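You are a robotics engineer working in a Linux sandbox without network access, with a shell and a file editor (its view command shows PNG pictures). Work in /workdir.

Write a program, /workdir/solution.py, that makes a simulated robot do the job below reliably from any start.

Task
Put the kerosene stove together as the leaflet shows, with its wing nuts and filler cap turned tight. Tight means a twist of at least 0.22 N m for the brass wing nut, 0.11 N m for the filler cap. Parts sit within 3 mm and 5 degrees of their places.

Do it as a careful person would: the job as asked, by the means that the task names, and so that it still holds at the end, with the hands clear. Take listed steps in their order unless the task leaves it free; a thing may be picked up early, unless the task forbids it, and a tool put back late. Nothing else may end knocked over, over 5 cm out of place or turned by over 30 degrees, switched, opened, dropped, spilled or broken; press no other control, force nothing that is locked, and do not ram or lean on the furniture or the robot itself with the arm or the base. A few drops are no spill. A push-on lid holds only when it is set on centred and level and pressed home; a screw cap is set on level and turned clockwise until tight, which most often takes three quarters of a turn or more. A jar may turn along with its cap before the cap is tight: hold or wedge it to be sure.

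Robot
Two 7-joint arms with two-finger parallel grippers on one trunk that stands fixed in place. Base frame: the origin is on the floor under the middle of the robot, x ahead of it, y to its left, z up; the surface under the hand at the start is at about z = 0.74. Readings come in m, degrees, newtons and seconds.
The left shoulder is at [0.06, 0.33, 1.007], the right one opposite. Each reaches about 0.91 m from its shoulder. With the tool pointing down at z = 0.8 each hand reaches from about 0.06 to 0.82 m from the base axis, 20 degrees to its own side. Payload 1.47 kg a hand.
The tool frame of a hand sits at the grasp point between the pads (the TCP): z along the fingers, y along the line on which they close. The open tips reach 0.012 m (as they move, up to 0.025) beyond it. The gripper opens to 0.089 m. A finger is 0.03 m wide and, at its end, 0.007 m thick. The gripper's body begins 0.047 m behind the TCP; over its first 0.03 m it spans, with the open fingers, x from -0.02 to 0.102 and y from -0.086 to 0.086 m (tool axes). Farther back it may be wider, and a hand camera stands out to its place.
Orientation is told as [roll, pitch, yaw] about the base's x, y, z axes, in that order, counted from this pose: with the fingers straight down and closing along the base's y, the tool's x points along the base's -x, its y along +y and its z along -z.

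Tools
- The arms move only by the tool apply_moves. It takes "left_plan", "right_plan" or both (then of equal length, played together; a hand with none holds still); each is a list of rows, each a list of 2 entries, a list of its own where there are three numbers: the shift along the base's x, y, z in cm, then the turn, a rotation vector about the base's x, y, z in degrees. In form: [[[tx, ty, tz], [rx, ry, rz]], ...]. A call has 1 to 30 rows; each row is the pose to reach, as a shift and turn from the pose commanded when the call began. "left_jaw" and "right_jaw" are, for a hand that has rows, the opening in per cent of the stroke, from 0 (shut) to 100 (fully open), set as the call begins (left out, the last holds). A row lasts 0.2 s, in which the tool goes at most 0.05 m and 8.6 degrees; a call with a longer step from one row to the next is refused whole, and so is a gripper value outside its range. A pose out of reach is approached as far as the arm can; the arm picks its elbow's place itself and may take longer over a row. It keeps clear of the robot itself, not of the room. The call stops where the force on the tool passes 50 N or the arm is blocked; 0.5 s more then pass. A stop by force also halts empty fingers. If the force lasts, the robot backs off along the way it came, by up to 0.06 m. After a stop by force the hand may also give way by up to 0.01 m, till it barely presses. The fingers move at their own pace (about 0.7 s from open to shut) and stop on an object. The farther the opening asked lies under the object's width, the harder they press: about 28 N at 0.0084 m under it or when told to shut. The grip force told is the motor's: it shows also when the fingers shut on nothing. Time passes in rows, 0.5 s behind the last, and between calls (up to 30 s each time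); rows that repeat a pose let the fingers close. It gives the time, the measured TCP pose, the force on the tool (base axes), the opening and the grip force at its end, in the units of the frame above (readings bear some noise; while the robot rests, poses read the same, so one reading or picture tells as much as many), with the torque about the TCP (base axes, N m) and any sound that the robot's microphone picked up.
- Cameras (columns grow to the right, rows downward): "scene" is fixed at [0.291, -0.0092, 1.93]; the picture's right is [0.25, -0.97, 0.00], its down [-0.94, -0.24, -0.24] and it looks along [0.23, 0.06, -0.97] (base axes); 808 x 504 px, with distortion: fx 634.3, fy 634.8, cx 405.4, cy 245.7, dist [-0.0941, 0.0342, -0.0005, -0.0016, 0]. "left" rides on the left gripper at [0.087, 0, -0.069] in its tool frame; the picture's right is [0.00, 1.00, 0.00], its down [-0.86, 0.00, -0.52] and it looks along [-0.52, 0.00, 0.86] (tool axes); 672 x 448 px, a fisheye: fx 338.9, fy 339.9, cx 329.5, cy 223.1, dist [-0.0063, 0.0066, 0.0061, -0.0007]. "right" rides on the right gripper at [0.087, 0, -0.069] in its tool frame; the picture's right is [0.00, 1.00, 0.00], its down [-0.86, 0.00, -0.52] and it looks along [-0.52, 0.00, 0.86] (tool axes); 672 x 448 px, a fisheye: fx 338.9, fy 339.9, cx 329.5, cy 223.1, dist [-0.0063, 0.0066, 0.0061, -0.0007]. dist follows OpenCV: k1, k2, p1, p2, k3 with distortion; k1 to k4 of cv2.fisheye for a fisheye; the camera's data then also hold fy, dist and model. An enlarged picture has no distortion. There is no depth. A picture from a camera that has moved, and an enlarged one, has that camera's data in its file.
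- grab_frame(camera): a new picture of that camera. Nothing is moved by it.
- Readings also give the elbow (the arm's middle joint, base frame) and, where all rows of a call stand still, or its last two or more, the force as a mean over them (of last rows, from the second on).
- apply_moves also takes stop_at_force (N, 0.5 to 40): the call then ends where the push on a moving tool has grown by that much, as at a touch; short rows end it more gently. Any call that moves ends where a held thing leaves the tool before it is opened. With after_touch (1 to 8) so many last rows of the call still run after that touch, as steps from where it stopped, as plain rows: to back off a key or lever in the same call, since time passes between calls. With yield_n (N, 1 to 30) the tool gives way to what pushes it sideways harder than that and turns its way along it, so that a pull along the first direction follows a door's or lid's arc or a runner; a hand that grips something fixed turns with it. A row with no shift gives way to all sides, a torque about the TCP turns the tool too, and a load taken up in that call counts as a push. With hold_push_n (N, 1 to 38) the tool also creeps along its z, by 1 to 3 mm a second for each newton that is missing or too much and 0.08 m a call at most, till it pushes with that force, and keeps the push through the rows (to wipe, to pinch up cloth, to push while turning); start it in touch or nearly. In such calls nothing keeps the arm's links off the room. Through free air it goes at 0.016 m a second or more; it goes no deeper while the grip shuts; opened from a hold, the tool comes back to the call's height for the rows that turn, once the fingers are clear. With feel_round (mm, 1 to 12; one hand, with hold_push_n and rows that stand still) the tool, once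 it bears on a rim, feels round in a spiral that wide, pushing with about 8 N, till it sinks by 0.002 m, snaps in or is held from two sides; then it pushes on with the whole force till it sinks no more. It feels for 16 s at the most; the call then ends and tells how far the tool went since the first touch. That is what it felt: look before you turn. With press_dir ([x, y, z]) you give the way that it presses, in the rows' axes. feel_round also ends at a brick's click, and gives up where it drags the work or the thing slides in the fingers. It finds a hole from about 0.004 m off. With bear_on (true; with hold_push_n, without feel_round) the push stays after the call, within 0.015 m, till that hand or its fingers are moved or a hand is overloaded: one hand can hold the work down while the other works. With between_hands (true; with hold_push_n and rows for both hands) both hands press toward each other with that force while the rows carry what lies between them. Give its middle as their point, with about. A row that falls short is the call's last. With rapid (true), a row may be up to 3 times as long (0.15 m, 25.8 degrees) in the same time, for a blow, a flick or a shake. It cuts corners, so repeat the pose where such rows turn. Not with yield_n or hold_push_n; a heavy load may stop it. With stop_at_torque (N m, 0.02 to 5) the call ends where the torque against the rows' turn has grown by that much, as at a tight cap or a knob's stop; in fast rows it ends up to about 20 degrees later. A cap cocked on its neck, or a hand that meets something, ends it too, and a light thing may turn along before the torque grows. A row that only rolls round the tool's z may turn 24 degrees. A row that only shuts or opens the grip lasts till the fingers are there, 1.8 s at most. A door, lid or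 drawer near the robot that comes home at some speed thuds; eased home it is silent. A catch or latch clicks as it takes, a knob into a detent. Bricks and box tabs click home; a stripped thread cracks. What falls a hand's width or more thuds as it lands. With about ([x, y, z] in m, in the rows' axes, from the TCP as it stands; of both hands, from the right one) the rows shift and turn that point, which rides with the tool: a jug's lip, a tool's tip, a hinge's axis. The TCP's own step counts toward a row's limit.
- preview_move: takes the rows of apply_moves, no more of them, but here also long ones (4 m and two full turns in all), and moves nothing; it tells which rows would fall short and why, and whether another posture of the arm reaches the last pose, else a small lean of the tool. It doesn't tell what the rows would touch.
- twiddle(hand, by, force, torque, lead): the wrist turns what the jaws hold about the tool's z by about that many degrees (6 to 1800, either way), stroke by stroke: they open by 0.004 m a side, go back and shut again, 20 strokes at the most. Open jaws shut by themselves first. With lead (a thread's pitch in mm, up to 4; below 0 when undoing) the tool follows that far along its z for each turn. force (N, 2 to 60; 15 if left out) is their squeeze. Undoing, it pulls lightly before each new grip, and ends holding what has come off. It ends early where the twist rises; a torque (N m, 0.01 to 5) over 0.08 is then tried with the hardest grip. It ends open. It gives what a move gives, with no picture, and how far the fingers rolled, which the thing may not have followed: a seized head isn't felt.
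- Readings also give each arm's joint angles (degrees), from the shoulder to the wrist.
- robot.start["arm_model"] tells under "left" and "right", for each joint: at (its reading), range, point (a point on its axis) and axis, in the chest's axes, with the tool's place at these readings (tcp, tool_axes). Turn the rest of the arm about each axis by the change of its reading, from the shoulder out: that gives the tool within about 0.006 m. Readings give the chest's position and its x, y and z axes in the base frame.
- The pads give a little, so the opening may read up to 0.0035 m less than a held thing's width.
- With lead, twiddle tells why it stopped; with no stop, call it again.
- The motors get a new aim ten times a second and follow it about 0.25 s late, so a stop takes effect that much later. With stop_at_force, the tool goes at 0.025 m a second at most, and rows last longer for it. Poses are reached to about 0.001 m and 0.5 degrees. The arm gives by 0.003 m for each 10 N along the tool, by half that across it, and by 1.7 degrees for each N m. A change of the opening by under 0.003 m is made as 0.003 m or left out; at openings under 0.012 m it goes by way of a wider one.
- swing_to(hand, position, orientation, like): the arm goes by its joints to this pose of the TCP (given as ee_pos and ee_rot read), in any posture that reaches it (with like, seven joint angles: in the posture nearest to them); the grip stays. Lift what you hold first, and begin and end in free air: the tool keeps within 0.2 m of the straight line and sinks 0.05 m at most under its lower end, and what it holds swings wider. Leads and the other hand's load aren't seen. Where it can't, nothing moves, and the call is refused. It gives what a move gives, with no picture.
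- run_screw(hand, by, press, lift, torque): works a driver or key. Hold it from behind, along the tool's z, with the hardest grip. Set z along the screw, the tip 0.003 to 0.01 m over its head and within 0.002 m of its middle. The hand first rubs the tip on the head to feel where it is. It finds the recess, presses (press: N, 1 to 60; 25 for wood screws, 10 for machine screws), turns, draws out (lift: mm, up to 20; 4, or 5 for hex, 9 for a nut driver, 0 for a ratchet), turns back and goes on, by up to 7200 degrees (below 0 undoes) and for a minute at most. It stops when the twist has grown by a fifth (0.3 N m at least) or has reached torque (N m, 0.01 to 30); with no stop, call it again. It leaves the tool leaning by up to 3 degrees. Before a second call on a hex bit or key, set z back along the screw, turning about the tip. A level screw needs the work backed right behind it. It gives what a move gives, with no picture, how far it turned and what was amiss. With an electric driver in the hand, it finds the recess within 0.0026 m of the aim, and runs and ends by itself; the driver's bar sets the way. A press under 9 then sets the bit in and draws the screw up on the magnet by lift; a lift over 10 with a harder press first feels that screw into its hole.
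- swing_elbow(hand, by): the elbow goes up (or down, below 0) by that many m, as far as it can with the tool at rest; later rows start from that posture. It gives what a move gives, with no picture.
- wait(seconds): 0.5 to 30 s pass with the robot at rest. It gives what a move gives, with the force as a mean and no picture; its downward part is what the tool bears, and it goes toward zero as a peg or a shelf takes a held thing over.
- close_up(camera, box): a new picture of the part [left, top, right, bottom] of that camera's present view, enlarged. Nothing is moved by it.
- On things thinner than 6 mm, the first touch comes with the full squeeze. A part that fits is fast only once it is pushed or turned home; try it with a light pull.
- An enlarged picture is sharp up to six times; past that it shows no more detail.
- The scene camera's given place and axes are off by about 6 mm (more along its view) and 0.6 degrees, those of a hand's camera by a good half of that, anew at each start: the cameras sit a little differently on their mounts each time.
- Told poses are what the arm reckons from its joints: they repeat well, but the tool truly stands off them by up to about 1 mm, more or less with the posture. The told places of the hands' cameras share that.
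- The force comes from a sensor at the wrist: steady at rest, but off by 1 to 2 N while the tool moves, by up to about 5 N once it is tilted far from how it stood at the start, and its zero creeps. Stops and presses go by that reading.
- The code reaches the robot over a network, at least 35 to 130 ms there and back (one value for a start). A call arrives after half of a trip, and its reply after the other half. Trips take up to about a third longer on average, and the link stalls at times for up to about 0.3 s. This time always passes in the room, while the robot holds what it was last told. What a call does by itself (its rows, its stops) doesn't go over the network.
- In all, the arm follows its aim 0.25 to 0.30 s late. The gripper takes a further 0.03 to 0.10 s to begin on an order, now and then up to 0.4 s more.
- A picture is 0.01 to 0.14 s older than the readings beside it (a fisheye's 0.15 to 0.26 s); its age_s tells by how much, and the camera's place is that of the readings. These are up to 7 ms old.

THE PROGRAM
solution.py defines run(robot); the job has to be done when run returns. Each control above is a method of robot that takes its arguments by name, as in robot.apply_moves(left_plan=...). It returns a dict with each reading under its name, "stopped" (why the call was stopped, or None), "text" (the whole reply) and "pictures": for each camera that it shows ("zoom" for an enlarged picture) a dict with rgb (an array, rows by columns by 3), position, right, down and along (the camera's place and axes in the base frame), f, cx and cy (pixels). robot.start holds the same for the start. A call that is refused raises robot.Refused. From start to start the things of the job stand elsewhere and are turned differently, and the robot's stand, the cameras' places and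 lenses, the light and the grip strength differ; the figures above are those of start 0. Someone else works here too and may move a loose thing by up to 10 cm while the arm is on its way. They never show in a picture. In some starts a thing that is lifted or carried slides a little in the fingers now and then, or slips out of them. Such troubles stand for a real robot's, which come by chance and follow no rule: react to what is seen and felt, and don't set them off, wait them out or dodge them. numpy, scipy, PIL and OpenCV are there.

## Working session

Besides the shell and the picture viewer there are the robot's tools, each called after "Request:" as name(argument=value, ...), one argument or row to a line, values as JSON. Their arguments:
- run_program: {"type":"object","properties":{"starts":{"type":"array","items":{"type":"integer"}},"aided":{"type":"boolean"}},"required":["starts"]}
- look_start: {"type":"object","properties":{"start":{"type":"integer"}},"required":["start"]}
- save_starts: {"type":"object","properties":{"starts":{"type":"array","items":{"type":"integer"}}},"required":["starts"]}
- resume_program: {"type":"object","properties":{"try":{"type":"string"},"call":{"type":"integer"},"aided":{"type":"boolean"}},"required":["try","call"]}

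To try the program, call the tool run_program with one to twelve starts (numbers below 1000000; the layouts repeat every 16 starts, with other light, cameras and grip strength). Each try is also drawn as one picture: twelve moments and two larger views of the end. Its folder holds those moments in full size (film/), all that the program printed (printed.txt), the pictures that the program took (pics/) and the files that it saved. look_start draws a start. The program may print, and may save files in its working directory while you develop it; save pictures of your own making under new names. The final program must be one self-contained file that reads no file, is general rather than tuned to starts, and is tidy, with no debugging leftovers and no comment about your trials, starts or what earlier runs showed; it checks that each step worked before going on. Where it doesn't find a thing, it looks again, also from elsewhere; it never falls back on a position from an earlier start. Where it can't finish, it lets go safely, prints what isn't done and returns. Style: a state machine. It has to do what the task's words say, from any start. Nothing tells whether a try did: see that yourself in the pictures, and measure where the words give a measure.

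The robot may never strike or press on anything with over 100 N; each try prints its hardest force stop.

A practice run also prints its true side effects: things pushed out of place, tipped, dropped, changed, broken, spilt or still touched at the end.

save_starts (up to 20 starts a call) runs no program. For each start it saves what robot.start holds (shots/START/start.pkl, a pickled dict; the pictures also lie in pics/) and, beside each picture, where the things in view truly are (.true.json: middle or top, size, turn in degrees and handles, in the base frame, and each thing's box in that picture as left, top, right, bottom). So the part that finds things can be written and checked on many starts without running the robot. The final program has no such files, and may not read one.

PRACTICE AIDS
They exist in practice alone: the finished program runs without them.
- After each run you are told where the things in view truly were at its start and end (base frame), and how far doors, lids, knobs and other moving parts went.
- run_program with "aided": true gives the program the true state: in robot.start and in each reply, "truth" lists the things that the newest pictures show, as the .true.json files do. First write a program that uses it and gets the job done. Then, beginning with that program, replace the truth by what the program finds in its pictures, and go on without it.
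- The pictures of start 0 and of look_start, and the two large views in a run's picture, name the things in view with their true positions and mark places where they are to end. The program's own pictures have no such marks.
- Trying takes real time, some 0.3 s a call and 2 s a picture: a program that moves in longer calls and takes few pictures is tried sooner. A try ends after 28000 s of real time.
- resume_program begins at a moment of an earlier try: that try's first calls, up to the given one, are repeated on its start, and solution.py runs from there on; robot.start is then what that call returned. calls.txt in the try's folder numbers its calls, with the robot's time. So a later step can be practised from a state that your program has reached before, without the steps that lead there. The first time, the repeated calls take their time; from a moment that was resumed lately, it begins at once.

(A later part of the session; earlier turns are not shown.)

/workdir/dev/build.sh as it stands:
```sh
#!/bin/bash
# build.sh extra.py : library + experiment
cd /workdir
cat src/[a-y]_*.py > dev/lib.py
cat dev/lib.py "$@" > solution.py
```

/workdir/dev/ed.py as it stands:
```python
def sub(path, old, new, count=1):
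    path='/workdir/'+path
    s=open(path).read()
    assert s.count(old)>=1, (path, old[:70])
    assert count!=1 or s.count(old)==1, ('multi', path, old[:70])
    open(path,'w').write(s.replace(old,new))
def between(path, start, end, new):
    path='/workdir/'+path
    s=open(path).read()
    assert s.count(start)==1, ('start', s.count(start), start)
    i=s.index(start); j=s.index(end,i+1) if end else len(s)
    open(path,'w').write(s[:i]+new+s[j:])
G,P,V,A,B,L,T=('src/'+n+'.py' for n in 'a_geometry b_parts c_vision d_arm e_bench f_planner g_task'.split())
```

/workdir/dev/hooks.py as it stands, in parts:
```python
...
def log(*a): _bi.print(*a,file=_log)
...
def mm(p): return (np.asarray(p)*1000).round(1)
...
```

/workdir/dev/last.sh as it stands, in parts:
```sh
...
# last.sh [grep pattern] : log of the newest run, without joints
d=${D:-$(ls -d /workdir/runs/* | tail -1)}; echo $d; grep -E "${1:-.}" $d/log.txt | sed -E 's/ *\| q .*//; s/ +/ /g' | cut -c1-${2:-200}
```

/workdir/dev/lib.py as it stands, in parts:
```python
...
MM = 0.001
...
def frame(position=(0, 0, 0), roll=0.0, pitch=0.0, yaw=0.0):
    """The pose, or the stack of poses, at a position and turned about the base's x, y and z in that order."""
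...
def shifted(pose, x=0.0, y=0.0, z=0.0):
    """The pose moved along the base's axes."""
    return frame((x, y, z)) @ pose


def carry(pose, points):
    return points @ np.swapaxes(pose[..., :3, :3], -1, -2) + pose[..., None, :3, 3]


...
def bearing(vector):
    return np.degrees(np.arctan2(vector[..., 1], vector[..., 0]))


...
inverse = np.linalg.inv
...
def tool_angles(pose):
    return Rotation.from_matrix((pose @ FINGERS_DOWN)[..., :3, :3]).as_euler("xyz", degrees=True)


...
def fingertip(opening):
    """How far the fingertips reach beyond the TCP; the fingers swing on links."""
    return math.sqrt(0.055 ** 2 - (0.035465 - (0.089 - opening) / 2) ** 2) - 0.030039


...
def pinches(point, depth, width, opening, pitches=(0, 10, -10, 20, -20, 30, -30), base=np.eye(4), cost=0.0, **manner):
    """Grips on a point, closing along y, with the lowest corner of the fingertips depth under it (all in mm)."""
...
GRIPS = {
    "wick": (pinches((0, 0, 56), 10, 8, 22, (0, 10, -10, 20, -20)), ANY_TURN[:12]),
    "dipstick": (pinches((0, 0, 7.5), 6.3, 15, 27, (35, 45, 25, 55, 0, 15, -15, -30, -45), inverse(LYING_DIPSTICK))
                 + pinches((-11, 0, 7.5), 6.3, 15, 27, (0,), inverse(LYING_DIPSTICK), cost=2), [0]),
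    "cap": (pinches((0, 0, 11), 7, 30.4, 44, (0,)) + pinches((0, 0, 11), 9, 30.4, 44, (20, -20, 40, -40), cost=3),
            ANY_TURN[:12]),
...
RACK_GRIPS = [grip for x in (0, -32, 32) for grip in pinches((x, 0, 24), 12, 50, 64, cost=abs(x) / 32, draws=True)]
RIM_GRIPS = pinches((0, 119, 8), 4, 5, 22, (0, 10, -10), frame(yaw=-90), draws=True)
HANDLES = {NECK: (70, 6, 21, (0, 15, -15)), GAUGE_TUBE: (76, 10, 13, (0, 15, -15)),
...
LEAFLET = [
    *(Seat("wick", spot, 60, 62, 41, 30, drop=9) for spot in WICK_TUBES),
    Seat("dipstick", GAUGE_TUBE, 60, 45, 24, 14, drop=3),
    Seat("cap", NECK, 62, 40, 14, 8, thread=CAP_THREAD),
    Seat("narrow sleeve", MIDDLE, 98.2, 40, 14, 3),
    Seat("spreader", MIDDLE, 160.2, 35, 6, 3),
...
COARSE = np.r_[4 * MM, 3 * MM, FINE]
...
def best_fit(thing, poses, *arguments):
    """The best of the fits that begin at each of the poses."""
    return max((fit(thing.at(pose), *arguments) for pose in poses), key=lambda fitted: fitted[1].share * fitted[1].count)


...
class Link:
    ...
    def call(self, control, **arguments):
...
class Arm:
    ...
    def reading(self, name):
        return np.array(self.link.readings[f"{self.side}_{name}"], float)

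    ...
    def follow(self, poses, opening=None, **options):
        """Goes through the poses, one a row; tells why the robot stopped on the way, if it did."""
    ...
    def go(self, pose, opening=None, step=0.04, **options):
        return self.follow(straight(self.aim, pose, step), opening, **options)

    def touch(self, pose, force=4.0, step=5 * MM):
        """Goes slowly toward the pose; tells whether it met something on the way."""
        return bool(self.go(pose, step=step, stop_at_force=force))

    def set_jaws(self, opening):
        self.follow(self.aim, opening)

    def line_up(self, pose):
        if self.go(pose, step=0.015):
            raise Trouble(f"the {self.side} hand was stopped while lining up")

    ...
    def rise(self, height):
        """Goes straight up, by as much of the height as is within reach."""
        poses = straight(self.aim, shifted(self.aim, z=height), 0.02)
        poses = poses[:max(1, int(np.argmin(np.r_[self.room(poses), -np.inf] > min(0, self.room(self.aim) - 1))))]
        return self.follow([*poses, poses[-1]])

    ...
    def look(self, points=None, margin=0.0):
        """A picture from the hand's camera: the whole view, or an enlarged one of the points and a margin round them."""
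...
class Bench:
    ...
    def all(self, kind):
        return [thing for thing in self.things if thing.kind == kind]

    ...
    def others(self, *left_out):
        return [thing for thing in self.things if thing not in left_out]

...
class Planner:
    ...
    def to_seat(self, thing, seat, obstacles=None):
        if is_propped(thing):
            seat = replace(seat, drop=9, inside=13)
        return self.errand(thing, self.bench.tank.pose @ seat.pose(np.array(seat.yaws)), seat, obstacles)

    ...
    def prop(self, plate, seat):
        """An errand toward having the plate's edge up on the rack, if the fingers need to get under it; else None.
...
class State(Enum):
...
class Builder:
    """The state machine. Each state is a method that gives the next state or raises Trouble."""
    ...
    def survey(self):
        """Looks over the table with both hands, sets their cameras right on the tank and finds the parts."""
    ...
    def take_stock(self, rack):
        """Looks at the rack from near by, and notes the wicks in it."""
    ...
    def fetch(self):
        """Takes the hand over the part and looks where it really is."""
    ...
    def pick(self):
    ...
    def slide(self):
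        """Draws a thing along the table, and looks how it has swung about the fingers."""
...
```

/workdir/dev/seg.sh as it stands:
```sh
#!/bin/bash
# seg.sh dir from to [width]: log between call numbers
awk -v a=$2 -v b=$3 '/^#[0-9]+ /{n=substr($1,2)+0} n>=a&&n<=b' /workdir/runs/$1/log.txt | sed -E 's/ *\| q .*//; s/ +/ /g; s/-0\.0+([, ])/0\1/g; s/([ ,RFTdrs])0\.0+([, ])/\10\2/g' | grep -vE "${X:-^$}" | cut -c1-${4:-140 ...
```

View /workdir/dev/o.png

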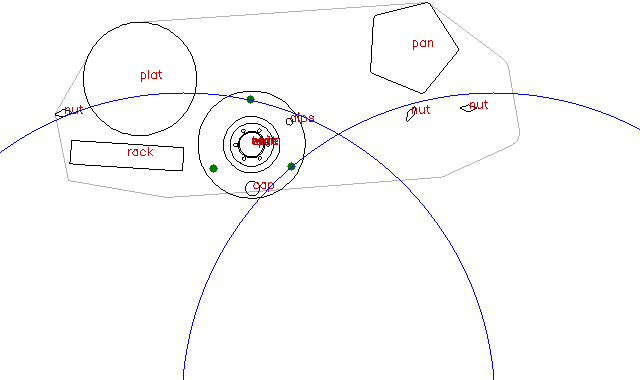

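```bash
cd /workdir && PYTHONPATH=dev python - <<'EOF'
from ed import *
sub(P,'RIM_GRIPS = pinches((0, 119, 8), 4, 5, 22, (0, 10, -10), frame(yaw=-90), draws=True)','''RIM_GRIPS = [grip for aside in (0, 15, -15, 30, -30)
             for grip in pinches((0, 119, 8), 4, 5, 18, (0,), frame(yaw=aside - 90), abs(aside) / 8, draws=True)]''')
EOF
cat > dev/e24.py <<'EOF'

def run(robot):
    global STRONG
    STRONG=100
    b=Builder(robot); b.seats=[LEAFLET[11],LEAFLET[12]]; b.run()
EOF
dev/build.sh dev/hooks.py dev/e24.py;  S=20 python dev/mock.py 11 | sed -E 's/ wick:[^ ]*//g'
```

```text
11 [cap:l0.0 by 104] [nut:r4.8/20° by 545] [nut:r5.8/20° cpu3 by 362] [tank:l1.0 by 51] [tank:l1.0 by 51] [rack:l0.1 by 36] dips:l9.1/29°>54° cap:l0.2(l70) narr:r4.1/20° spre:r4.7/30° wide:l4.7/10° chim:l1.5 [plat:l4.8>8° by 40] plat:l2.5/25°>17° nut:l3.3/10°(l220) nut:l5.0/20°(l220) nut:r2.0/10°(l220) pan :r7.7/20°
```

Request:
run_program(
  starts=[50,49,52,59],
)

```text
start 50: the program ran to its end; ended at 255 s after 124 calls; force stops 0; side effects: none; picture: runs/039_start50/film.png
truly, at the start (base frame, m): stove tank middle [0.638, 0.077, 0.845], turned 178.0 degrees; stove wick middle [0.441, 0.343, 0.778], turned -89.0 degrees; stove wick middle [0.441, 0.311, 0.778], turned -89.0 degrees; stove wick middle [0.442, 0.279, 0.778], turned -89.0 degrees; stove wick middle [0.443, 0.247, 0.778], turned -89.0 degrees; stove wick middle [0.443, 0.215, 0.778], turned -89.0 degrees; stove wick middle [0.444, 0.183, 0.778], turned -89.0 degrees; fuel dipstick middle [0.36, 0.344, 0.745], turned 79.0 degrees; narrow flame sleeve middle [0.561, -0.472, 0.774], turned 175.0 degrees; flame spreader middle [0.66, -0.419, 0.754], turned 173.0 degrees; wide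 flame sleeve middle [0.469, -0.335, 0.779], turned 19.0 degrees; stove chimney middle [0.42, -0.188, 0.782], turned 166.0 degrees; stove top plate middle [0.71, 0.405, 0.746], turned -116.0 degrees; pan ring middle [0.651, -0.25, 0.76], turned 6.0 degrees; brass wing nut middle [0.409, 0.017, 0.749], turned 39.0 degrees; brass wing nut middle [0.483, 0.007, 0.749], turned -67.0 degrees
truly, at the end (base frame, m): stove tank middle [0.615, 0.1, 0.845], turned -173.0 degrees; stove wick middle [0.441, 0.343, 0.778], turned -89.0 degrees; stove wick middle [0.441, 0.311, 0.778], turned -89.0 degrees; stove wick middle [0.442, 0.279, 0.778], turned -89.0 degrees; stove wick middle [0.443, 0.247, 0.778], turned -89.0 degrees; stove wick middle [0.443, 0.215, 0.778], turned -89.0 degrees; stove wick middle [0.444, 0.183, 0.778], turned -89.0 degrees; fuel dipstick middle [0.36, 0.344, 0.745], turned 79.0 degrees; narrow flame sleeve middle [0.561, -0.472, 0.774], turned 175.0 degrees; flame spreader middle [0.66, -0.419, 0.754], turned 173.0 degrees; wide flame sleeve middle [0.469, -0.335, 0.779], turned 19.0 degrees; stove chimney middle [0.615, 0.1, 0.88], turned -173.0 degrees; stove top plate middle [0.616, 0.1, 0.936], turned -53.0 degrees; pan ring middle [0.651, -0.25, 0.76], turned 6.0 degrees; brass wing nut middle [0.409, 0.017, 0.749], turned 39.0 degrees; brass wing nut middle [0.371, 0.08, 0.749], turned 90.0 degrees
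#124 The stove is put together.

start 49: the program ran to its end; ended at 289 s after 133 calls; force stops 0; side effects: none; picture: runs/039_start49/film.png
truly, at the start (base frame, m): stove tank middle [0.411, 0.009, 0.845], turned -88.0 degrees; stove wick middle [0.299, 0.357, 0.778], turned -89.0 degrees; stove wick middle [0.299, 0.325, 0.778], turned -89.0 degrees; stove wick middle [0.299, 0.293, 0.778], turned -89.0 degrees; stove wick middle [0.3, 0.261, 0.778], turned -89.0 degrees; stove wick middle [0.3, 0.229, 0.778], turned -89.0 degrees; stove wick middle [0.3, 0.197, 0.778], turned -89.0 degrees; fuel dipstick middle [0.233, 0.414, 0.746], turned -82.0 degrees; narrow flame sleeve middle [0.406, -0.406, 0.774], turned 67.0 degrees; flame spreader middle [0.501, -0.43, 0.754], turned 51.0 degrees; wide flame sleeve middle [0.284, -0.437, 0.779], turned -92.0 degrees; stove chimney middle [0.301, -0.273, 0.782], turned -112.0 degrees; stove top plate middle [0.553, 0.31, 0.746], turned -166.0 degrees; pan ring middle [0.518, -0.229, 0.76], turned -84.0 degrees; brass wing nut middle [0.301, 0.428, 0.749], turned -2.0 degrees; brass wing nut middle [0.243, 0.109, 0.749], turned -87.0 degrees
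truly, at the end (base frame, m): stove tank middle [0.411, 0.009, 0.845], turned -88.0 degrees; stove wick middle [0.299, 0.357, 0.778], turned -89.0 degrees; stove wick middle [0.3, 0.325, 0.778], turned -89.0 degrees; stove wick middle [0.3, 0.293, 0.778], turned -89.0 degrees; stove wick middle [0.301, 0.261, 0.778], turned -89.0 degrees; stove wick middle [0.302, 0.229, 0.778], turned -89.0 degrees; stove wick middle [0.302, 0.197, 0.778], turned -89.0 degrees; fuel dipstick middle [0.233, 0.414, 0.746], turned -82.0 degrees; narrow flame sleeve middle [0.406, -0.406, 0.774], turned 67.0 degrees; flame spreader middle [0.501, -0.43, 0.754], turned 51.0 degrees; wide flame sleeve middle [0.284, -0.437, 0.779], turned -92.0 degrees; stove chimney middle [0.411, 0.009, 0.88], turned 162.0 degrees; stove top plate middle [0.41, 0.01, 0.936], turned 32.0 degrees; pan ring middle [0.518, -0.229, 0.76], turned -84.0 degrees; brass wing nut middle [0.301, 0.428, 0.749], turned -2.0 degrees; brass wing nut middle [0.243, 0.109, 0.749], turned -87.0 degrees
#60 Setback: the fingers didn't close on the chimney as they should.
#63 Setback: the left hand was stopped on its way (it fell short).
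#66 Setback: the left hand was stopped on its way (it fell short).
#70 The chimney stands elsewhere now.
#133 The stove is put together.

start 52: the program ran to its end; ended at 265 s after 116 calls; force stops 0; side effects: none; picture: runs/039_start52/film.png
truly, at the start (base frame, m): stove tank middle [0.498, 0.05, 0.845], turned -94.0 degrees; stove wick middle [0.342, 0.406, 0.778], turned -88.0 degrees; stove wick middle [0.342, 0.374, 0.778], turned -88.0 degrees; stove wick middle [0.343, 0.342, 0.778], turned -88.0 degrees; stove wick middle [0.344, 0.31, 0.778], turned -88.0 degrees; stove wick middle [0.345, 0.278, 0.778], turned -88.0 degrees; stove wick middle [0.346, 0.246, 0.778], turned -88.0 degrees; fuel dipstick middle [0.312, 0.467, 0.746], turned 71.0 degrees; narrow flame sleeve middle [0.463, -0.431, 0.774], turned 41.0 degrees; flame spreader middle [0.551, -0.403, 0.754], turned 112.0 degrees; wide flame sleeve middle [0.342, -0.399, 0.779], turned 42.0 degrees; stove chimney middle [0.335, -0.161, 0.782], turned -95.0 degrees; stove top plate middle [0.583, 0.352, 0.746], turned -77.0 degrees; pan ring middle [0.552, -0.216, 0.76], turned -95.0 degrees; brass wing nut middle [0.409, 0.457, 0.749], turned -62.0 degrees; brass wing nut middle [0.33, 0.099, 0.749], turned 156.0 degrees
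truly, at the end (base frame, m): stove tank middle [0.498, 0.05, 0.845], turned -94.0 degrees; stove wick middle [0.325, 0.406, 0.778], turned -68.0 degrees; stove wick middle [0.327, 0.374, 0.778], turned -74.0 degrees; stove wick middle [0.33, 0.342, 0.778], turned -69.0 degrees; stove wick middle [0.332, 0.31, 0.778], turned -80.0 degrees; stove wick middle [0.334, 0.278, 0.778], turned -82.0 degrees; stove wick middle [0.335, 0.246, 0.778], turned -85.0 degrees; fuel dipstick middle [0.312, 0.467, 0.746], turned 71.0 degrees; narrow flame sleeve middle [0.463, -0.431, 0.774], turned 41.0 degrees; flame spreader middle [0.551, -0.403, 0.754], turned 112.0 degrees; wide flame sleeve middle [0.342, -0.399, 0.779], turned 42.0 degrees; stove chimney middle [0.498, 0.05, 0.88], turned 171.0 degrees; stove top plate middle [0.499, 0.049, 0.936], turned 146.0 degrees; pan ring middle [0.552, -0.216, 0.76], turned -95.0 degrees; brass wing nut middle [0.409, 0.457, 0.749], turned -62.0 degrees; brass wing nut middle [0.299, -0.104, 0.749], turned 30.0 degrees
#116 The stove is put together.

start 59: the program ran to its end; ended at 711 s after 375 calls; force stops 0; side effects: none; picture: runs/039_start59/film.png
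truly, at the start (base frame, m): stove tank middle [0.714, 0.162, 0.845], turned -89.0 degrees; stove wick middle [0.561, 0.54, 0.778], turned -94.0 degrees; stove wick middle [0.559, 0.508, 0.778], turned -94.0 degrees; stove wick middle [0.557, 0.476, 0.778], turned -94.0 degrees; stove wick middle [0.554, 0.444, 0.778], turned -94.0 degrees; stove wick middle [0.552, 0.413, 0.778], turned -94.0 degrees; stove wick middle [0.55, 0.381, 0.778], turned -94.0 degrees; fuel dipstick middle [0.513, 0.387, 0.746], turned -9.0 degrees; narrow flame sleeve middle [0.635, -0.354, 0.774], turned -13.0 degrees; flame spreader middle [0.773, -0.327, 0.754], turned -127.0 degrees; wide flame sleeve middle [0.589, -0.206, 0.779], turned -80.0 degrees; stove chimney middle [0.619, -0.06, 0.782], turned -93.0 degrees; stove top plate middle [0.755, 0.42, 0.746], turned -90.0 degrees; pan ring middle [0.814, -0.156, 0.76], turned -93.0 degrees; brass wing nut middle [0.682, 0.583, 0.749], turned -80.0 degrees; brass wing nut middle [0.559, 0.249, 0.749], turned 36.0 degrees
truly, at the end (base frame, m): stove tank middle [0.614, 0.167, 0.845], turned -89.0 degrees; stove wick middle [0.561, 0.54, 0.778], turned -94.0 degrees; stove wick middle [0.557, 0.509, 0.778], turned -92.0 degrees; stove wick middle [0.555, 0.477, 0.778], turned -92.0 degrees; stove wick middle [0.554, 0.444, 0.778], turned -94.0 degrees; stove wick middle [0.552, 0.413, 0.778], turned -94.0 degrees; stove wick middle [0.549, 0.382, 0.778], turned -91.0 degrees; fuel dipstick middle [0.513, 0.387, 0.746], turned -9.0 degrees; narrow flame sleeve middle [0.635, -0.354, 0.774], turned -13.0 degrees; flame spreader middle [0.773, -0.327, 0.754], turned -127.0 degrees; wide flame sleeve middle [0.589, -0.206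, 0.779], turned -80.0 degrees; stove chimney middle [0.614, 0.167, 0.88], turned -92.0 degrees; stove top plate middle [0.602, 0.415, 0.793], turned -88.0 degrees; pan ring middle [0.814, -0.156, 0.76], turned -93.0 degrees; brass wing nut middle [0.682, 0.583, 0.749], turned -80.0 degrees; brass wing nut middle [0.605, -0.081, 0.749], turned -149.0 degrees
#83 Setback: the fingers didn't close on the nut as they should.
#87 The nut stands elsewhere now.
#180 Setback: the left hand was stopped on its way (stopped in row 4 (left hand): the held thing left the tool; the commanded pose is now the measured one).
#213 Looking again for the plate.
#239 Looking again for the plate.
#264 Looking again for the plate.
#286 Looking again for the plate.
#308 Looking again for the plate.
#330 Looking again for the plate.
#352 Looking again for the plate.
#375 Not done: plate.
```

```bash
cd /workdir && for d in runs/039_*; do cp -al $d/pics $d/kept; done; X='review' dev/seg.sh 039_start59 158 181 130; echo; X='review|^#(89|9[01])' dev/seg.sh 039_start52 89 113 130
```

```text
#158 t342 l6 P602.5,-78.7,777.6 R-4.6,7.9,120.0 F0.1,0,-0.4 T-0.01,0.01,0.01 w33.1/23
#159 t343 l5 force=4 P602.5,-78.6,770.3 R-4.6,8.0,119.9 F-0.3,-0.1,2.0 T0.03,-0.05,0.01 w33.1/23
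#160 t344 l1 force=4 P602.4,-78.6,770.3 R-4.7,8.0,120.0 F0.4,0.1,3.3 T0.04,-0.10,0.01 w33.1/23
== release plate real 428
#161 t345 l1 jaw=47.2 P601.2,-78.2,767.6 R-4.6,7.8,119.9 F-0.1,-0.1,-0.3 T0.02,-0.01,0.02 w42.4/0
#162 t347 l4 P601.5,-78.9,828.5 R-4.7,7.9,119.9 F0.1,-0.1,-0.3 T0.02,0.01,0 w42.4/0
== plan plate real 431
 errand plate left RELAY [677.0,419.4,757.3 | 4.7,6.9,30.3] 4.7 0,-0,116 -> 7,-4,116 cpu 2
== fetch plate real 432
#163 t353 l21 jaw=20.2 P646.4,369.1,863.2 R-0.1,-0.2,116.0 F0,-0.4,-0.2 T0.06,0.01,0.01 w18.5/0
 find_near fetch plate M(0.75,376) d-0.1,-1.7,0 r0,0,0.2 s-0.3
== pick plate real 440
#166 t355 l1 P647.6,367.2,863.4 R-0.1,-0.2,115.9 F0,-0.1,-0.1 T0.01,0.01,0.01 w18.5/0
#167 t359 l19 force=4 P647.4,366.6,768.3 R-0.1,-0.2,116.0 F0.1,-0.2,0 T0.04,0.02,0.01 w18.5/0
#168 t360 l1 jaw=0 P647.6,366.5,768.7 R-0.4,-0.1,115.8 F0.6,-0.4,0.3 T0.09,-0.09,-0.06 w5.2/21
== slide plate real 448
#169 t366 l26 force=25 P574.8,366.3,801.3 R6.6,-4.6,115.2 F0.9,-1.3,1.1 T0.20,-0.01,-0.19 w4.8/21
#170 t367 l1 jaw=20.2 P574.9,366.8,800.3 R6.7,-4.1,115.2 F0.1,-0.3,0 T0.03,0.02,0 w17.9/0
#171 t369 l6 P575.1,366.8,895.4 R6.7,-4.1,115.2 F0.1,-0.2,-0.2 T0.03,0.03,-0.01 w17.9/0
 find_near slide plate M(0.67,323) d-3.0,0.8,-0.1 r0,0,1.3 s-0.7
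== plan plate real 463
 errand plate left seat 1.1 -23,6,-50 -> -17,-0,71 cpu 0
== fetch plate real 464
#173 t377 l28 jaw=89.9 P611.1,362.5,877.3 R-23.1,5.3,-50.1 F0.1,-0.1,0 T0.02,0.01,-0.01 w79.6/0
 find_near fetch plate M(0.79,348) d0.3,2.1,0 r0,0,-0.1 s-0.0
== pick plate real 473
#176 t378 l1 P610.5,364.4,878.1 R-23.0,5.3,-50.1 F0.2,-0.1,-0.1 T0.01,0.04,-0.01 w79.6/0
#177 t382 l19 force=4 P610.9,363.9,782.2 R-23.0,5.3,-50.1 F0.2,-0.3,0 T0.03,0.02,-0.01 w79.6/0
#178 t384 l1 jaw=0 P610.9,364.0,782.4 R-23.0,5.2,-50.1 F1.2,-0.1,0 T-0.08,0.28,-0.04 w58.4/23
#179 t386 l7 P610.9,364.3,878.2 R-23.4,5.6,-50.1 F0.1,-0.1,-3.0 T-0.14,0.20,0 w58.4/23
== aim plate real 483
#180 t388 l30 P610.9,364.4,976.2 R-22.9,5.4,-50.0 F0.2,-0.1,0.2 T0.02,0.02,-0.01 w0.0/18 the held thing left the to
>> Setback: the left hand was stopped on its way (stopped in row 4 (left hand): the held thing left the tool; the commanded pose i
== recover plate real 485
#181 t389 l1 jaw=11.2 P610.8,364.2,975.8 R-23.0,5.4,-50.0 F0.2,-0.2,0.1 T0.03,0.02,-0.01 w10.0/0

== slide plate real 254
#92 t215 l3 force=25 P368.2,400.2,801.8 R6.7,4.0,61.6 F1.4,1.2,1.3 T-0.27,-0.03,0.22 w2.9/25
#93 t216 l1 jaw=20.2 P368.2,399.9,800.8 R6.8,3.8,61.6 F-0.1,0.2,-0.3 T-0.04,-0.03,0.01 w17.9/0
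#94 t218 l6 P367.6,399.3,896.1 R6.8,3.8,61.6 F-0.2,0.3,-0.7 T-0.04,-0.02,0 w17.9/0
 find_near slide plate M(0.59,296) d-0.6,1.1,0 r0,0,-0.1 s-0.4
== plan plate real 272
 errand plate left seat 0.8 -20,-8,-158 -> -17,0,66 cpu 1
== fetch plate real 272
#96 t225 l26 P348.0,446.0,1160.4 R0,-0.1,-158.2 F0,0.3,-0.3 T-0.04,-0.02,-0.01 w17.9/0
#97 t229 lswing_to P347.0,445.7,1160.6 R0,-0.1,-158.1 F0.1,0.3,-0.3 T-0.04,0,-0.01 w17.9/0
#98 t232 l11 jaw=89.9 P436.0,423.8,873.5 R-19.9,-7.7,-157.5 F0,0.4,0.1 T-0.06,-0.02,0.01 w80.0/0
 find_near fetch plate M(0.68,296) d2.9,0.8,-0.1 r0,0,-0.4 s-0.6
== pick plate real 285
#101 t234 l1 P439.7,424.9,873.6 R-19.8,-7.7,-158.1 F-0.4,0.1,0.2 T-0.03,-0.07,0 w80.0/0
#102 t238 l19 force=4 P440.1,425.4,778.5 R-19.8,-7.7,-158.0 F0,0.4,-0.2 T-0.05,-0.01,0.02 w80.0/0
#103 t240 l1 jaw=0 P440.1,425.4,778.7 R-19.8,-7.7,-158.0 F-0.4,0.5,-0.1 T-0.05,-0.10,-0.03 w58.8/28
#104 t242 l7 P440.1,425.3,873.3 R-20.4,-7.7,-157.9 F0.1,0.3,-3.1 T0.19,0.10,0.02 w58.8/28
== aim plate real 296
#105 t249 l30 P579.2,29.2,1027.8 R-16.9,0.1,70.2 F-0.4,0.7,-2.8 T-0.18,-0.30,-0.05 w58.4/28
#106 t250 l3 P577.9,14.4,993.3 R-16.6,0,66.5 F0.2,0.3,-2.7 T-0.14,-0.22,-0.04 w58.4/28
 fit look_at_stove tank M(0.80,310) d-0.4,0.1,0 r0,0,0.2 s-0.0
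#108 t252 l2 P577.4,14.6,988.6 R-16.6,0,66.5 F0,0.5,-2.6 T-0.16,-0.23,-0.05 w58.4/28
 fit look_at_load plate M(0.61,142) d0.2,0.1,0.7 r0.2,0.4,-0.2 s-0.1
 best_fit look_at_load plate M(0.76,181) d0.1,-0.3,2.0 r-1.4,0.3,-0.8 s-0.1
 fit look_at_guide tank M(0.67,225) d0.4,0.1,0 r0,0,0 s0.0
== insert plate real 313
#110 t254 l1 P576.0,14.2,977.6 R-18.1,-0.6,66.0 F0,0.4,-2.6 T-0.14,-0.22,-0.03 w58.4/28
#111 t256 l7 force=4 P576.2,14.7,965.0 R-18.0,-0.6,66.0 F-0.1,0.4,-2.9 T-0.16,-0.26,-0.04 w58.4/28
#112 t257 l2 force=4 P576.6,14.4,959.4 R-18.0,-0.6,66.0 F0.3,0.2,-3.4 T-0.12,-0.23,-0.03 w58.4/28
== release plate real 320
#113 t258 l1 jaw=81.6 P575.7,14.2,959.5 R-18.0,-0.6,66.0 F0,-0.1,-0.4 T0.01,-0.04,-0.02 w72.8/0
```

```bash
cd /workdir && grep -h "look_at_load plate\|shows_seated plate" runs/039_*/log.txt; cat > dev/e25.py <<'EOF'

def run(robot):
    global STRONG
    STRONG=100
    b=Builder(robot); b.survey(); b.seats=[LEAFLET[12]]; B=b.bench; p=B.all('plate')[0]
    b.take_stock(B.all('rack')[0])
    e=b.errand=b.planner.prop(p,LEAFLET[12])
    while b.fetch() is not State.PICK: pass
    b.pick(); b.slide()
    for roll,z in [(17,-3.5),(17,-6),(20,-6),(14,-5),(17,-6),(20,-8),(23,-9)]:
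        GRIPS['propped plate']=(pinches((0, 0, 1), 1, 58.6, 80, (0,), frame((0, -93.2 * MM+(z+3.5)*0.3*MM, z * MM), roll=-roll), pace=0.7, play=14 * MM), range(0, 360, 20))
        e=b.errand=b.planner.to_seat(p,LEAFLET[12]); arm=e.arm; score=0
        try:
            while b.fetch() is not State.PICK: pass
            goal=p.pose@e.grip.pose
            arm.line_up(shifted(goal,z=0.03)); arm.touch(goal); arm.set_jaws(0); w=arm.opening; base=arm.aim; held=inverse(arm.pose)@p.pose
            ok=lambda:arm.opening>0.055
            def measure(tag):
                if not ok(): return
                v=arm.look(); about=arm.pose@frame((0,0,0.015))
                pose,m=best_fit(p,[arm.pose@frame((0,0,z*MM))@held for z in (0,3)],[v],B.others(p),(MM,MM,4*MM,3,1,1),about,COARSE)
                hand=frame(yaw=-90-bearing(e.grip.pose[:2,3]))@inverse(pose)@arm.pose; tip=fingertip(arm.opening)
                tips=carry(hand,np.array([[0,-arm.opening/2,tip],[0,arm.opening/2,tip]]))
                log('  HELD',tag,m,'tips',sorted(mm(tips)[:,2].tolist()),'w',round(arm.opening*1000,2))
            measure('shut')
            arm.follow([shifted(base,z=z*MM) for z in (1,2,4,7,10,14,18,22,25,25)]); score=0+ok()
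            measure('lifted')
            b.link.call('wait',seconds=20); measure('waited')
            for h in (20,48):
                if ok(): arm.follow([shifted(base,z=(25+z*h)*MM) for z in (1,1,0,0,1,0,1,0,0,0)]); score+=ok()
            measure('shaken')
            for h in (90,):
                if ok(): arm.follow([shifted(base,z=(25+z*h)*MM) for z in (1,1,0,0,1,1,0,0,0)],rapid=True); score+=ok()
            measure('rapid')
            log('=====',roll,z,'R',tool_angles(base).round(1),'w',round(w*1000,1),'grip',arm.reading('grip_force'),'score',score)
            if ok(): arm.go(base,step=0.005)
            arm.set_jaws(0.08); arm.rise(0.09)
        except Trouble as t: log('>>',t)
EOF
dev/build.sh dev/hooks.py dev/e25.py
```

```text
  fit look_at_load plate M(0.78,156) d0.6,-0.1,0.2 r0.3,-0.2,0.4 s-0.2
  best_fit look_at_load plate M(0.78,162) d0.5,-0.5,2.1 r-0.4,0.6,0.7 s-0.1
  fit shows_seated plate M(0.74,209) d-0.2,0.7,0.7 r0.3,-0.3,-0.8 s0.1
  fit look_at_load plate M(0.65,177) d-0.0,0.2,0.2 r0.2,-1.1,0.0 s-0.1
  best_fit look_at_load plate M(0.81,220) d-0.1,-0.1,1.3 r-0.1,0.3,1.1 s0.1
  fit shows_seated plate M(0.84,275) d1.2,0.6,0.8 r-0.3,0.0,-0.1 s0.2
  fit look_at_load plate M(0.61,142) d0.2,0.1,0.7 r0.2,0.4,-0.2 s-0.1
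  best_fit look_at_load plate M(0.76,181) d0.1,-0.3,2.0 r-1.4,0.3,-0.8 s-0.1
  fit shows_seated plate M(0.81,254) d1.0,-1.1,0.4 r0.1,0.0,-0.1 s0.2
```

Request:
run_program(
  starts=[50,61],
)

```text
start 50: the program crashed; ended at 117 s after 49 calls; force stops 0; side effects: none; picture: runs/040_start50/film.png
truly, at the start (base frame, m): stove tank middle [0.638, 0.077, 0.845], turned 178.0 degrees; stove wick middle [0.441, 0.343, 0.778], turned -89.0 degrees; stove wick middle [0.441, 0.311, 0.778], turned -89.0 degrees; stove wick middle [0.442, 0.279, 0.778], turned -89.0 degrees; stove wick middle [0.443, 0.247, 0.778], turned -89.0 degrees; stove wick middle [0.443, 0.215, 0.778], turned -89.0 degrees; stove wick middle [0.444, 0.183, 0.778], turned -89.0 degrees; fuel dipstick middle [0.36, 0.344, 0.745], turned 79.0 degrees; narrow flame sleeve middle [0.561, -0.472, 0.774], turned 175.0 degrees; flame spreader middle [0.66, -0.419, 0.754], turned 173.0 degrees; wide flame sleeve middle [0.469, -0.335, 0.779], turned 19.0 degrees; stove chimney middle [0.42, -0.188, 0.782], turned 166.0 degrees; stove top plate middle [0.71, 0.405, 0.746], turned -116.0 degrees; pan ring middle [0.651, -0.25, 0.76], turned 6.0 degrees; brass wing nut middle [0.409, 0.017, 0.749], turned 39.0 degrees; brass wing nut middle [0.483, 0.007, 0.749], turned -67.0 degrees
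truly, at the end (base frame, m): stove tank middle [0.638, 0.077, 0.845], turned 178.0 degrees; stove wick middle [0.441, 0.343, 0.778], turned -89.0 degrees; stove wick middle [0.441, 0.311, 0.778], turned -89.0 degrees; stove wick middle [0.442, 0.279, 0.778], turned -89.0 degrees; stove wick middle [0.443, 0.247, 0.778], turned -89.0 degrees; stove wick middle [0.443, 0.215, 0.778], turned -89.0 degrees; stove wick middle [0.444, 0.183, 0.778], turned -89.0 degrees; fuel dipstick middle [0.36, 0.344, 0.745], turned 79.0 degrees; narrow flame sleeve middle [0.561, -0.472, 0.774], turned 175.0 degrees; flame spreader middle [0.66, -0.419, 0.754], turned 173.0 degrees; wide flame sleeve middle [0.469, -0.335, 0.779], turned 19.0 degrees; stove chimney middle [0.42, -0.188, 0.782], turned 166.0 degrees; stove top plate middle [0.71, 0.405, 0.746], turned -116.0 degrees; pan ring middle [0.651, -0.25, 0.76], turned 6.0 degrees; brass wing nut middle [0.409, 0.017, 0.749], turned 39.0 degrees; brass wing nut middle [0.483, 0.007, 0.749], turned -67.0 degrees
Traceback (most recent call last):
  File "solution.py", line 2299, in run
    while b.fetch() is not State.PICK: pass
          ~~~~~~~^^
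  File "solution.py", line 2263, in g
    r=f(self); e=self.errand
  File "solution.py", line 1899, in fetch
    thing, arm, grip = self.errand.thing, self.errand.arm, self.errand.grip
                       ^^^^^^^^^^^^^^^^^
AttributeError: 'NoneType' object has no attribute 'thing'

start 61: the program crashed; ended at 126 s after 51 calls; force stops 0; side effects: none; picture: runs/040_start61/film.png
truly, at the start (base frame, m): stove tank middle [0.575, 0.05, 0.845], turned -90.0 degrees; stove wick middle [0.442, 0.409, 0.778], turned -95.0 degrees; stove wick middle [0.439, 0.377, 0.778], turned -95.0 degrees; stove wick middle [0.437, 0.345, 0.778], turned -95.0 degrees; stove wick middle [0.434, 0.313, 0.778], turned -95.0 degrees; stove wick middle [0.431, 0.282, 0.778], turned -95.0 degrees; stove wick middle [0.428, 0.25, 0.778], turned -95.0 degrees; fuel dipstick middle [0.375, 0.341, 0.746], turned -1.0 degrees; narrow flame sleeve middle [0.61, -0.355, 0.774], turned -68.0 degrees; flame spreader middle [0.635, -0.485, 0.754], turned 152.0 degrees; wide flame sleeve middle [0.429, -0.325, 0.779], turned -57.0 degrees; stove chimney middle [0.454, -0.149, 0.782], turned -95.0 degrees; stove top plate middle [0.626, 0.346, 0.746], turned -98.0 degrees; pan ring middle [0.665, -0.178, 0.76], turned -88.0 degrees; brass wing nut middle [0.427, 0.153, 0.749], turned 93.0 degrees; brass wing nut middle [0.426, 0.11, 0.749], turned 170.0 degrees
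truly, at the end (base frame, m): stove tank middle [0.575, 0.05, 0.845], turned -90.0 degrees; stove wick middle [0.442, 0.409, 0.778], turned -95.0 degrees; stove wick middle [0.439, 0.377, 0.778], turned -95.0 degrees; stove wick middle [0.437, 0.345, 0.778], turned -95.0 degrees; stove wick middle [0.434, 0.313, 0.778], turned -95.0 degrees; stove wick middle [0.431, 0.282, 0.778], turned -95.0 degrees; stove wick middle [0.428, 0.25, 0.778], turned -95.0 degrees; fuel dipstick middle [0.375, 0.341, 0.746], turned -1.0 degrees; narrow flame sleeve middle [0.61, -0.355, 0.774], turned -68.0 degrees; flame spreader middle [0.635, -0.485, 0.754], turned 152.0 degrees; wide flame sleeve middle [0.429, -0.325, 0.779], turned -57.0 degrees; stove chimney middle [0.454, -0.149, 0.782], turned -95.0 degrees; stove top plate middle [0.626, 0.346, 0.746], turned -98.0 degrees; pan ring middle [0.665, -0.178, 0.76], turned -88.0 degrees; brass wing nut middle [0.427, 0.153, 0.749], turned 93.0 degrees; brass wing nut middle [0.426, 0.11, 0.749], turned 170.0 degrees
Traceback (most recent call last):
  File "solution.py", line 2299, in run
    while b.fetch() is not State.PICK: pass
          ~~~~~~~^^
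  File "solution.py", line 2263, in g
    r=f(self); e=self.errand
  File "solution.py", line 1899, in fetch
    thing, arm, grip = self.errand.thing, self.errand.arm, self.errand.grip
                       ^^^^^^^^^^^^^^^^^
AttributeError: 'NoneType' object has no attribute 'thing'
```

```bash
cd /workdir && for s in 50 61; do echo; grep -E "=====|HELD|>>" runs/040_start$s/log.txt | sed -E 's/ +/ /g; s/ HELD//; s/M\(([0-9.]+),[0-9]+\) tips/\1/' | awk '/=====/{print $0 "\n   " acc; acc=""; next} {acc=acc $0}' ; done
```

```text
(no output)
```

```bash
cd /workdir && sed -i "s/    b.take_stock(B.all('rack')\[0\])/    b.take_stock(B.all('rack')[0]); b.arms[0].strength=20/" dev/e25.py && dev/build.sh dev/hooks.py dev/e25.py
```

```text
(no output)
```

Request:
run_program(
  starts=[50],
)

```text
start 50: the program ran to its end; ended at 464 s after 198 calls; force stops 0; side effects: none; picture: runs/041_start50/film.png
truly, at the start (base frame, m): stove tank middle [0.638, 0.077, 0.845], turned 178.0 degrees; stove wick middle [0.441, 0.343, 0.778], turned -89.0 degrees; stove wick middle [0.441, 0.311, 0.778], turned -89.0 degrees; stove wick middle [0.442, 0.279, 0.778], turned -89.0 degrees; stove wick middle [0.443, 0.247, 0.778], turned -89.0 degrees; stove wick middle [0.443, 0.215, 0.778], turned -89.0 degrees; stove wick middle [0.444, 0.183, 0.778], turned -89.0 degrees; fuel dipstick middle [0.36, 0.344, 0.745], turned 79.0 degrees; narrow flame sleeve middle [0.561, -0.472, 0.774], turned 175.0 degrees; flame spreader middle [0.66, -0.419, 0.754], turned 173.0 degrees; wide flame sleeve middle [0.469, -0.335, 0.779], turned 19.0 degrees; stove chimney middle [0.42, -0.188, 0.782], turned 166.0 degrees; stove top plate middle [0.71,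 0.405, 0.746], turned -116.0 degrees; pan ring middle [0.651, -0.25, 0.76], turned 6.0 degrees; brass wing nut middle [0.409, 0.017, 0.749], turned 39.0 degrees; brass wing nut middle [0.483, 0.007, 0.749], turned -67.0 degrees
truly, at the end (base frame, m): stove tank middle [0.638, 0.077, 0.845], turned 178.0 degrees; stove wick middle [0.441, 0.343, 0.778], turned -89.0 degrees; stove wick middle [0.441, 0.311, 0.778], turned -89.0 degrees; stove wick middle [0.442, 0.279, 0.778], turned -89.0 degrees; stove wick middle [0.442, 0.247, 0.778], turned -89.0 degrees; stove wick middle [0.443, 0.215, 0.778], turned -89.0 degrees; stove wick middle [0.444, 0.183, 0.778], turned -89.0 degrees; fuel dipstick middle [0.36, 0.344, 0.745], turned 79.0 degrees; narrow flame sleeve middle [0.561, -0.472, 0.774], turned 175.0 degrees; flame spreader middle [0.66, -0.419, 0.754], turned 173.0 degrees; wide flame sleeve middle [0.469, -0.335, 0.779], turned 19.0 degrees; stove chimney middle [0.42, -0.188, 0.782], turned 166.0 degrees; stove top plate middle [0.565, 0.395, 0.762], turned -115.0 degrees; pan ring middle [0.651, -0.25, 0.76], turned 6.0 degrees; brass wing nut middle [0.409, 0.017, 0.749], turned 39.0 degrees; brass wing nut middle [0.483, 0.007, 0.749], turned -67.0 degrees
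#82 The rack stands elsewhere now.
#160 The rack stands elsewhere now.
```

```bash
cd /workdir && for s in 50; do echo; grep -E "=====|HELD|>>" runs/041_start$s/log.txt | sed -E 's/ +/ /g; s/ HELD//; s/M\(([0-9.]+),[0-9]+\) tips/\1/' | awk '/=====/{print $0 "\n   " acc; acc=""; next} {acc=acc $0}' ; done
```

```text
===== 17 -3.5 R [ -21.9 -6.7 -137.2] w 58.4 grip 19.6 score 4
    shut 0.82 [-9.2, 7.8] w 58.4 lifted 0.80 [-9.0, 8.2] w 58.4 waited 0.80 [-8.9, 8.2] w 58.4 shaken 0.81 [-9.0, 8.2] w 58.4 rapid 0.82 [-9.0, 8.2] w 58.4
===== 17 -6 R [ -19.2 -7.9 -157.2] w 58.4 grip 20.0 score 4
   >> The rack stands elsewhere now. shut 0.88 [-11.5, 5.6] w 58.4 lifted 0.87 [-11.8, 5.5] w 58.4 waited 0.87 [-11.8, 5.3] w 58.4 shaken 0.87 [-11.7, 5.5] w 58.4 rapid 0.88 [-11.7, 5.4] w 58.4
===== 20 -6 R [ -26.8 -4.6 -116.8] w 58.0 grip 19.5 score 4
    shut 0.85 [-13.3, 6.6] w 58.0 lifted 0.88 [-13.5, 6.6] w 58.0 waited 0.89 [-13.5, 6.5] w 58.0 shaken 0.86 [-13.1, 7.0] w 58.0 rapid 0.87 [-13.7, 6.4] w 58.0
===== 14 -5 R [ -16.2 -7.9 -156.4] w 58.8 grip 19.6 score 4
    shut 0.85 [-10.0, 5.3] w 58.8 lifted 0.79 [-9.4, 5.0] w 58.8 waited 0.80 [-9.4, 5.0] w 58.8 shaken 0.78 [-9.2, 5.0] w 58.8 rapid 0.78 [-9.3, 4.9] w 58.8
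===== 17 -6 R [ -19.1 -7.9 -156.2] w 58.4 grip 19.8 score 4
    shut 0.90 [-12.1, 6.0] w 58.4 lifted 0.85 [-12.0, 5.2] w 58.4 waited 0.86 [-11.9, 5.2] w 58.4 shaken 0.86 [-11.9, 5.3] w 58.4 rapid 0.86 [-12.0, 5.1] w 58.4
===== 20 -8 R [ -26.6 -4.7 -115.6] w 58.0 grip 19.8 score 4
   >> The rack stands elsewhere now. shut 0.85 [-16.1, 3.6] w 58.0 lifted 0.88 [-15.9, 3.9] w 58.0 waited 0.88 [-15.9, 3.9] w 58.0 shaken 0.88 [-15.8, 4.0] w 58.0 rapid 0.90 [-15.8, 4.0] w 58.0
===== 23 -9 R [ -29.6 -4.7 -115.1] w 57.2 grip 19.5 score 4
    shut 0.87 [-18.5, 4.2] w 57.2 lifted 0.90 [-18.7, 4.1] w 57.2 waited 0.89 [-18.8, 4.0] w 57.2 shaken 0.90 [-18.5, 4.2] w 57.2 rapid 0.88 [-18.5, 4.2] w 57.2
```

```bash
cd /workdir && grep -B3 "rack stands" runs/041_start50/log.txt | grep rack | cut -c1-150; grep "review rack" runs/041_start50/log.txt | cut -c1-100;  X='review' dev/seg.sh 039_start49 54 70 130;  X='review' dev/seg.sh 039_start59 77 87 130; grep -E "^#6[36] " runs/039_start49/log.txt | sed 's/.*| q/q/'
```

```text
  fit review rack M(0.66,65) d3.7,5.5,-0.0 r0.0,0.0,0.1 s-0.1
>> The rack stands elsewhere now.
  fit review rack M(0.70,78) d-2.1,-5.6,0.0 r0.0,-0.0,0.1 s-0.0
>> The rack stands elsewhere now.
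  fit review rack M(0.66,47) d1.2,1.6,-0.0 r-0.0,-0.0,-0.7 s-0.0
  fit review rack M(0.66,65) d3.7,5.5,-0.0 r0.0,0.0,0.1 s-0.1
  fit review rack M(0.63,62) d-0.5,0.1,-0.0 r0.0,0.0,-0.1 s-0.1
  fit review rack M(0.73,85) d-2.3,-4.3,0.0 r0.0,-0.0,0.2 s0.0
  fit review rack M(0.65,79) d-0.4,0.3,-0.0 r0.0,0.0,0.1 s-0.1
  fit review rack M(0.62,60) d0.3,1.7,-0.0 r0.0,0.0,0.2 s-0.0
  fit review rack M(0.70,78) d-2.1,-5.6,0.0 r0.0,-0.0,0.1 s-0.0
  fit review rack M(0.74,83) d0.2,1.4,0.0 r0.0,-0.0,0.1 s0.1
  fit review rack M(0.71,76) d0.5,1.6,0.0 r0.0,-0.0,0.2 s0.1
#55 t135 l13 jaw=24.7 P301.9,-216.0,933.3 R0.1,-0.1,-0.1 F0.5,-0.5,-0.2 T0.07,0.07,0.01 w22.1/0
 find_near fetch chimney M(0.89,221) d-0.9,0.1,0 r0,0,0 s-0.2
== pick chimney real 162
#58 t137 l1 P301.2,-214.9,933.8 R0.1,-0.1,-0.1 F0.3,0,0.0 T-0.01,0.04,0.01 w22.1/0
#59 t141 l19 force=4 P301.1,-215.3,838.1 R0.1,-0.1,-0.1 F0.6,0.1,0.1 T-0.01,0.08,0.01 w22.1/0
#60 t142 l1 jaw=0 P300.9,-215.1,839.3 R0.1,-0.1,-0.1 F0.6,0,0.3 T-0.01,0.07,0.01 w0.0/20
>> Setback: the fingers didn't close on the chimney as they should.
== recover chimney real 167
#61 t144 l1 jaw=11.2 P300.9,-215.1,839.3 R0.1,-0.1,-0.1 F0.6,0,0.3 T0.01,0.07,0 w9.9/0
#62 t145 l5 P301.1,-215.0,899.2 R0.1,-0.1,-0.1 F0.3,0.1,0 T-0.03,0.03,0 w9.9/0
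== plan chimney real 170
 errand chimney left seat 0.3 -0,0,45 -> -0,0,17 cpu 0
== fetch chimney real 170
#63 t147 l7 jaw=24.7 P283.4,-223.1,914.2 R0.1,0,20.4 F0.6,-0.5,0.4 T0.07,0.07,0.01 w22.1/0
>> Setback: the left hand was stopped on its way (it fell short).
== recover chimney real 172
#64 t148 l1 jaw=36.1 P283.4,-223.0,914.2 R0,0.0,20.3 F0.5,-0.4,0.4 T0.06,0.07,0.02 w32.0/0
#65 t149 l4 P283.4,-223.1,914.2 R0,0.0,20.3 F0.7,-0.5,0.4 T0.08,0.09,0.01 w32.0/0
== plan chimney real 174
 errand chimney left seat 0.6 -0,0,75 -> -0,0,17 cpu 0
== fetch chimney real 174
#66 t150 l9 jaw=24.7 P283.4,-223.1,914.2 R0.1,0,20.3 F0.5,-0.4,0.5 T0.05,0.07,0.01 w22.1/0
>> Setback: the left hand was stopped on its way (it fell short).
== recover chimney real 176
#67 t151 l1 jaw=36.1 P283.4,-223.1,914.2 R0.1,0,20.3 F0.4,-0.4,0.5 T0.05,0.06,0.02 w32.0/0
#68 t152 l4 P283.4,-223.1,914.2 R0,0.0,20.3 F0.3,-0.4,0.3 T0.05,0.03,0.01 w32.0/0
== plan chimney real 177
 errand chimney left seat 0.9 0,0,180 -> -0,0,92 cpu 0
== fetch chimney real 178
#69 t157 l21 jaw=24.7 P301.3,-215.0,933.8 R0.2,-0.1,-179.9 F0.3,-0.1,0.1 T0.01,0.04,0.01 w22.1/0
>> The chimney stands elsewhere now.
== plan chimney real 184
 errand chimney right seat 0.3 -0,-0,-90 -> 0,0,-178 cpu 0
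== fetch chimney real 184
#77 t168 r5 P689.3,-265.8,827.8 R0.1,0.1,-179.5 F-0.3,0.1,0.1 T-0.01,-0.04,0 w22.4/0
== plan chimney real 205
 errand nut right RELAY [677.6,-203.6,740.0 | 0,0.0,150.0] 6.8 0,20,-143 -> 0,20,-30 cpu 4
== fetch chimney real 210
#78 t178 r23 jaw=29.2 P560.6,251.0,865.1 R-0.1,20.0,-143.7 F-0.1,0.3,0.4 T-0.05,-0.01,-0.01 w26.4/0
 find_near fetch nut M(0.95,178) d-0.6,-0.3,0 r0,0,-0.6 s0.1
== pick chimney real 219
#81 t180 r1 P559.5,251.3,866.1 R-0.1,20.0,-144.2 F-0.1,0.1,-0.2 T-0.01,-0.03,-0.02 w26.4/0
#82 t184 r19 force=4 P559.7,250.4,770.1 R-0.1,20.0,-144.2 F-0.2,0.3,0.3 T-0.05,-0.01,-0.02 w26.4/0
#83 t185 r1 jaw=0 P559.7,250.6,770.2 R-0.1,20.0,-144.2 F-0.2,0.3,0.2 T-0.05,-0.02,-0.02 w0.0/17
>> Setback: the fingers didn't close on the nut as they should.
== recover chimney real 224
#84 t186 r1 jaw=11.2 P559.7,250.6,770.2 R-0.1,20.0,-144.2 F0,0.1,0.3 T-0.02,0.01,-0.01 w10.0/0
#85 t188 r5 P559.9,250.7,830.9 R-0.1,20.0,-144.2 F-0.2,0.2,0.2 T-0.02,-0.04,-0.02 w10.0/0
== plan chimney real 227
 errand nut right RELAY [677.6,-203.6,740.0 | 0,0.0,150.0] 8.3 0,20,-144 -> 0,20,-30 cpu 6
== fetch chimney real 234
#86 t195 r2 jaw=29.2 P559.6,250.8,865.9 R-0.1,20.0,-144.2 F-0.3,0.2,0.2 T-0.04,-0.04,-0.02 w26.0/0
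>> The nut stands elsewhere now.
== plan chimney real 241
 errand nut left RELAY [604.1,340.7,740.0 | 0,0.0,-120.0] 4.3 -0,-10,-49 -> 0,-10,150 cpu 3
== fetch chimney real 244
q 58,28,13,90,-7,64,-88
q 58,28,13,90,-7,64,-88
```

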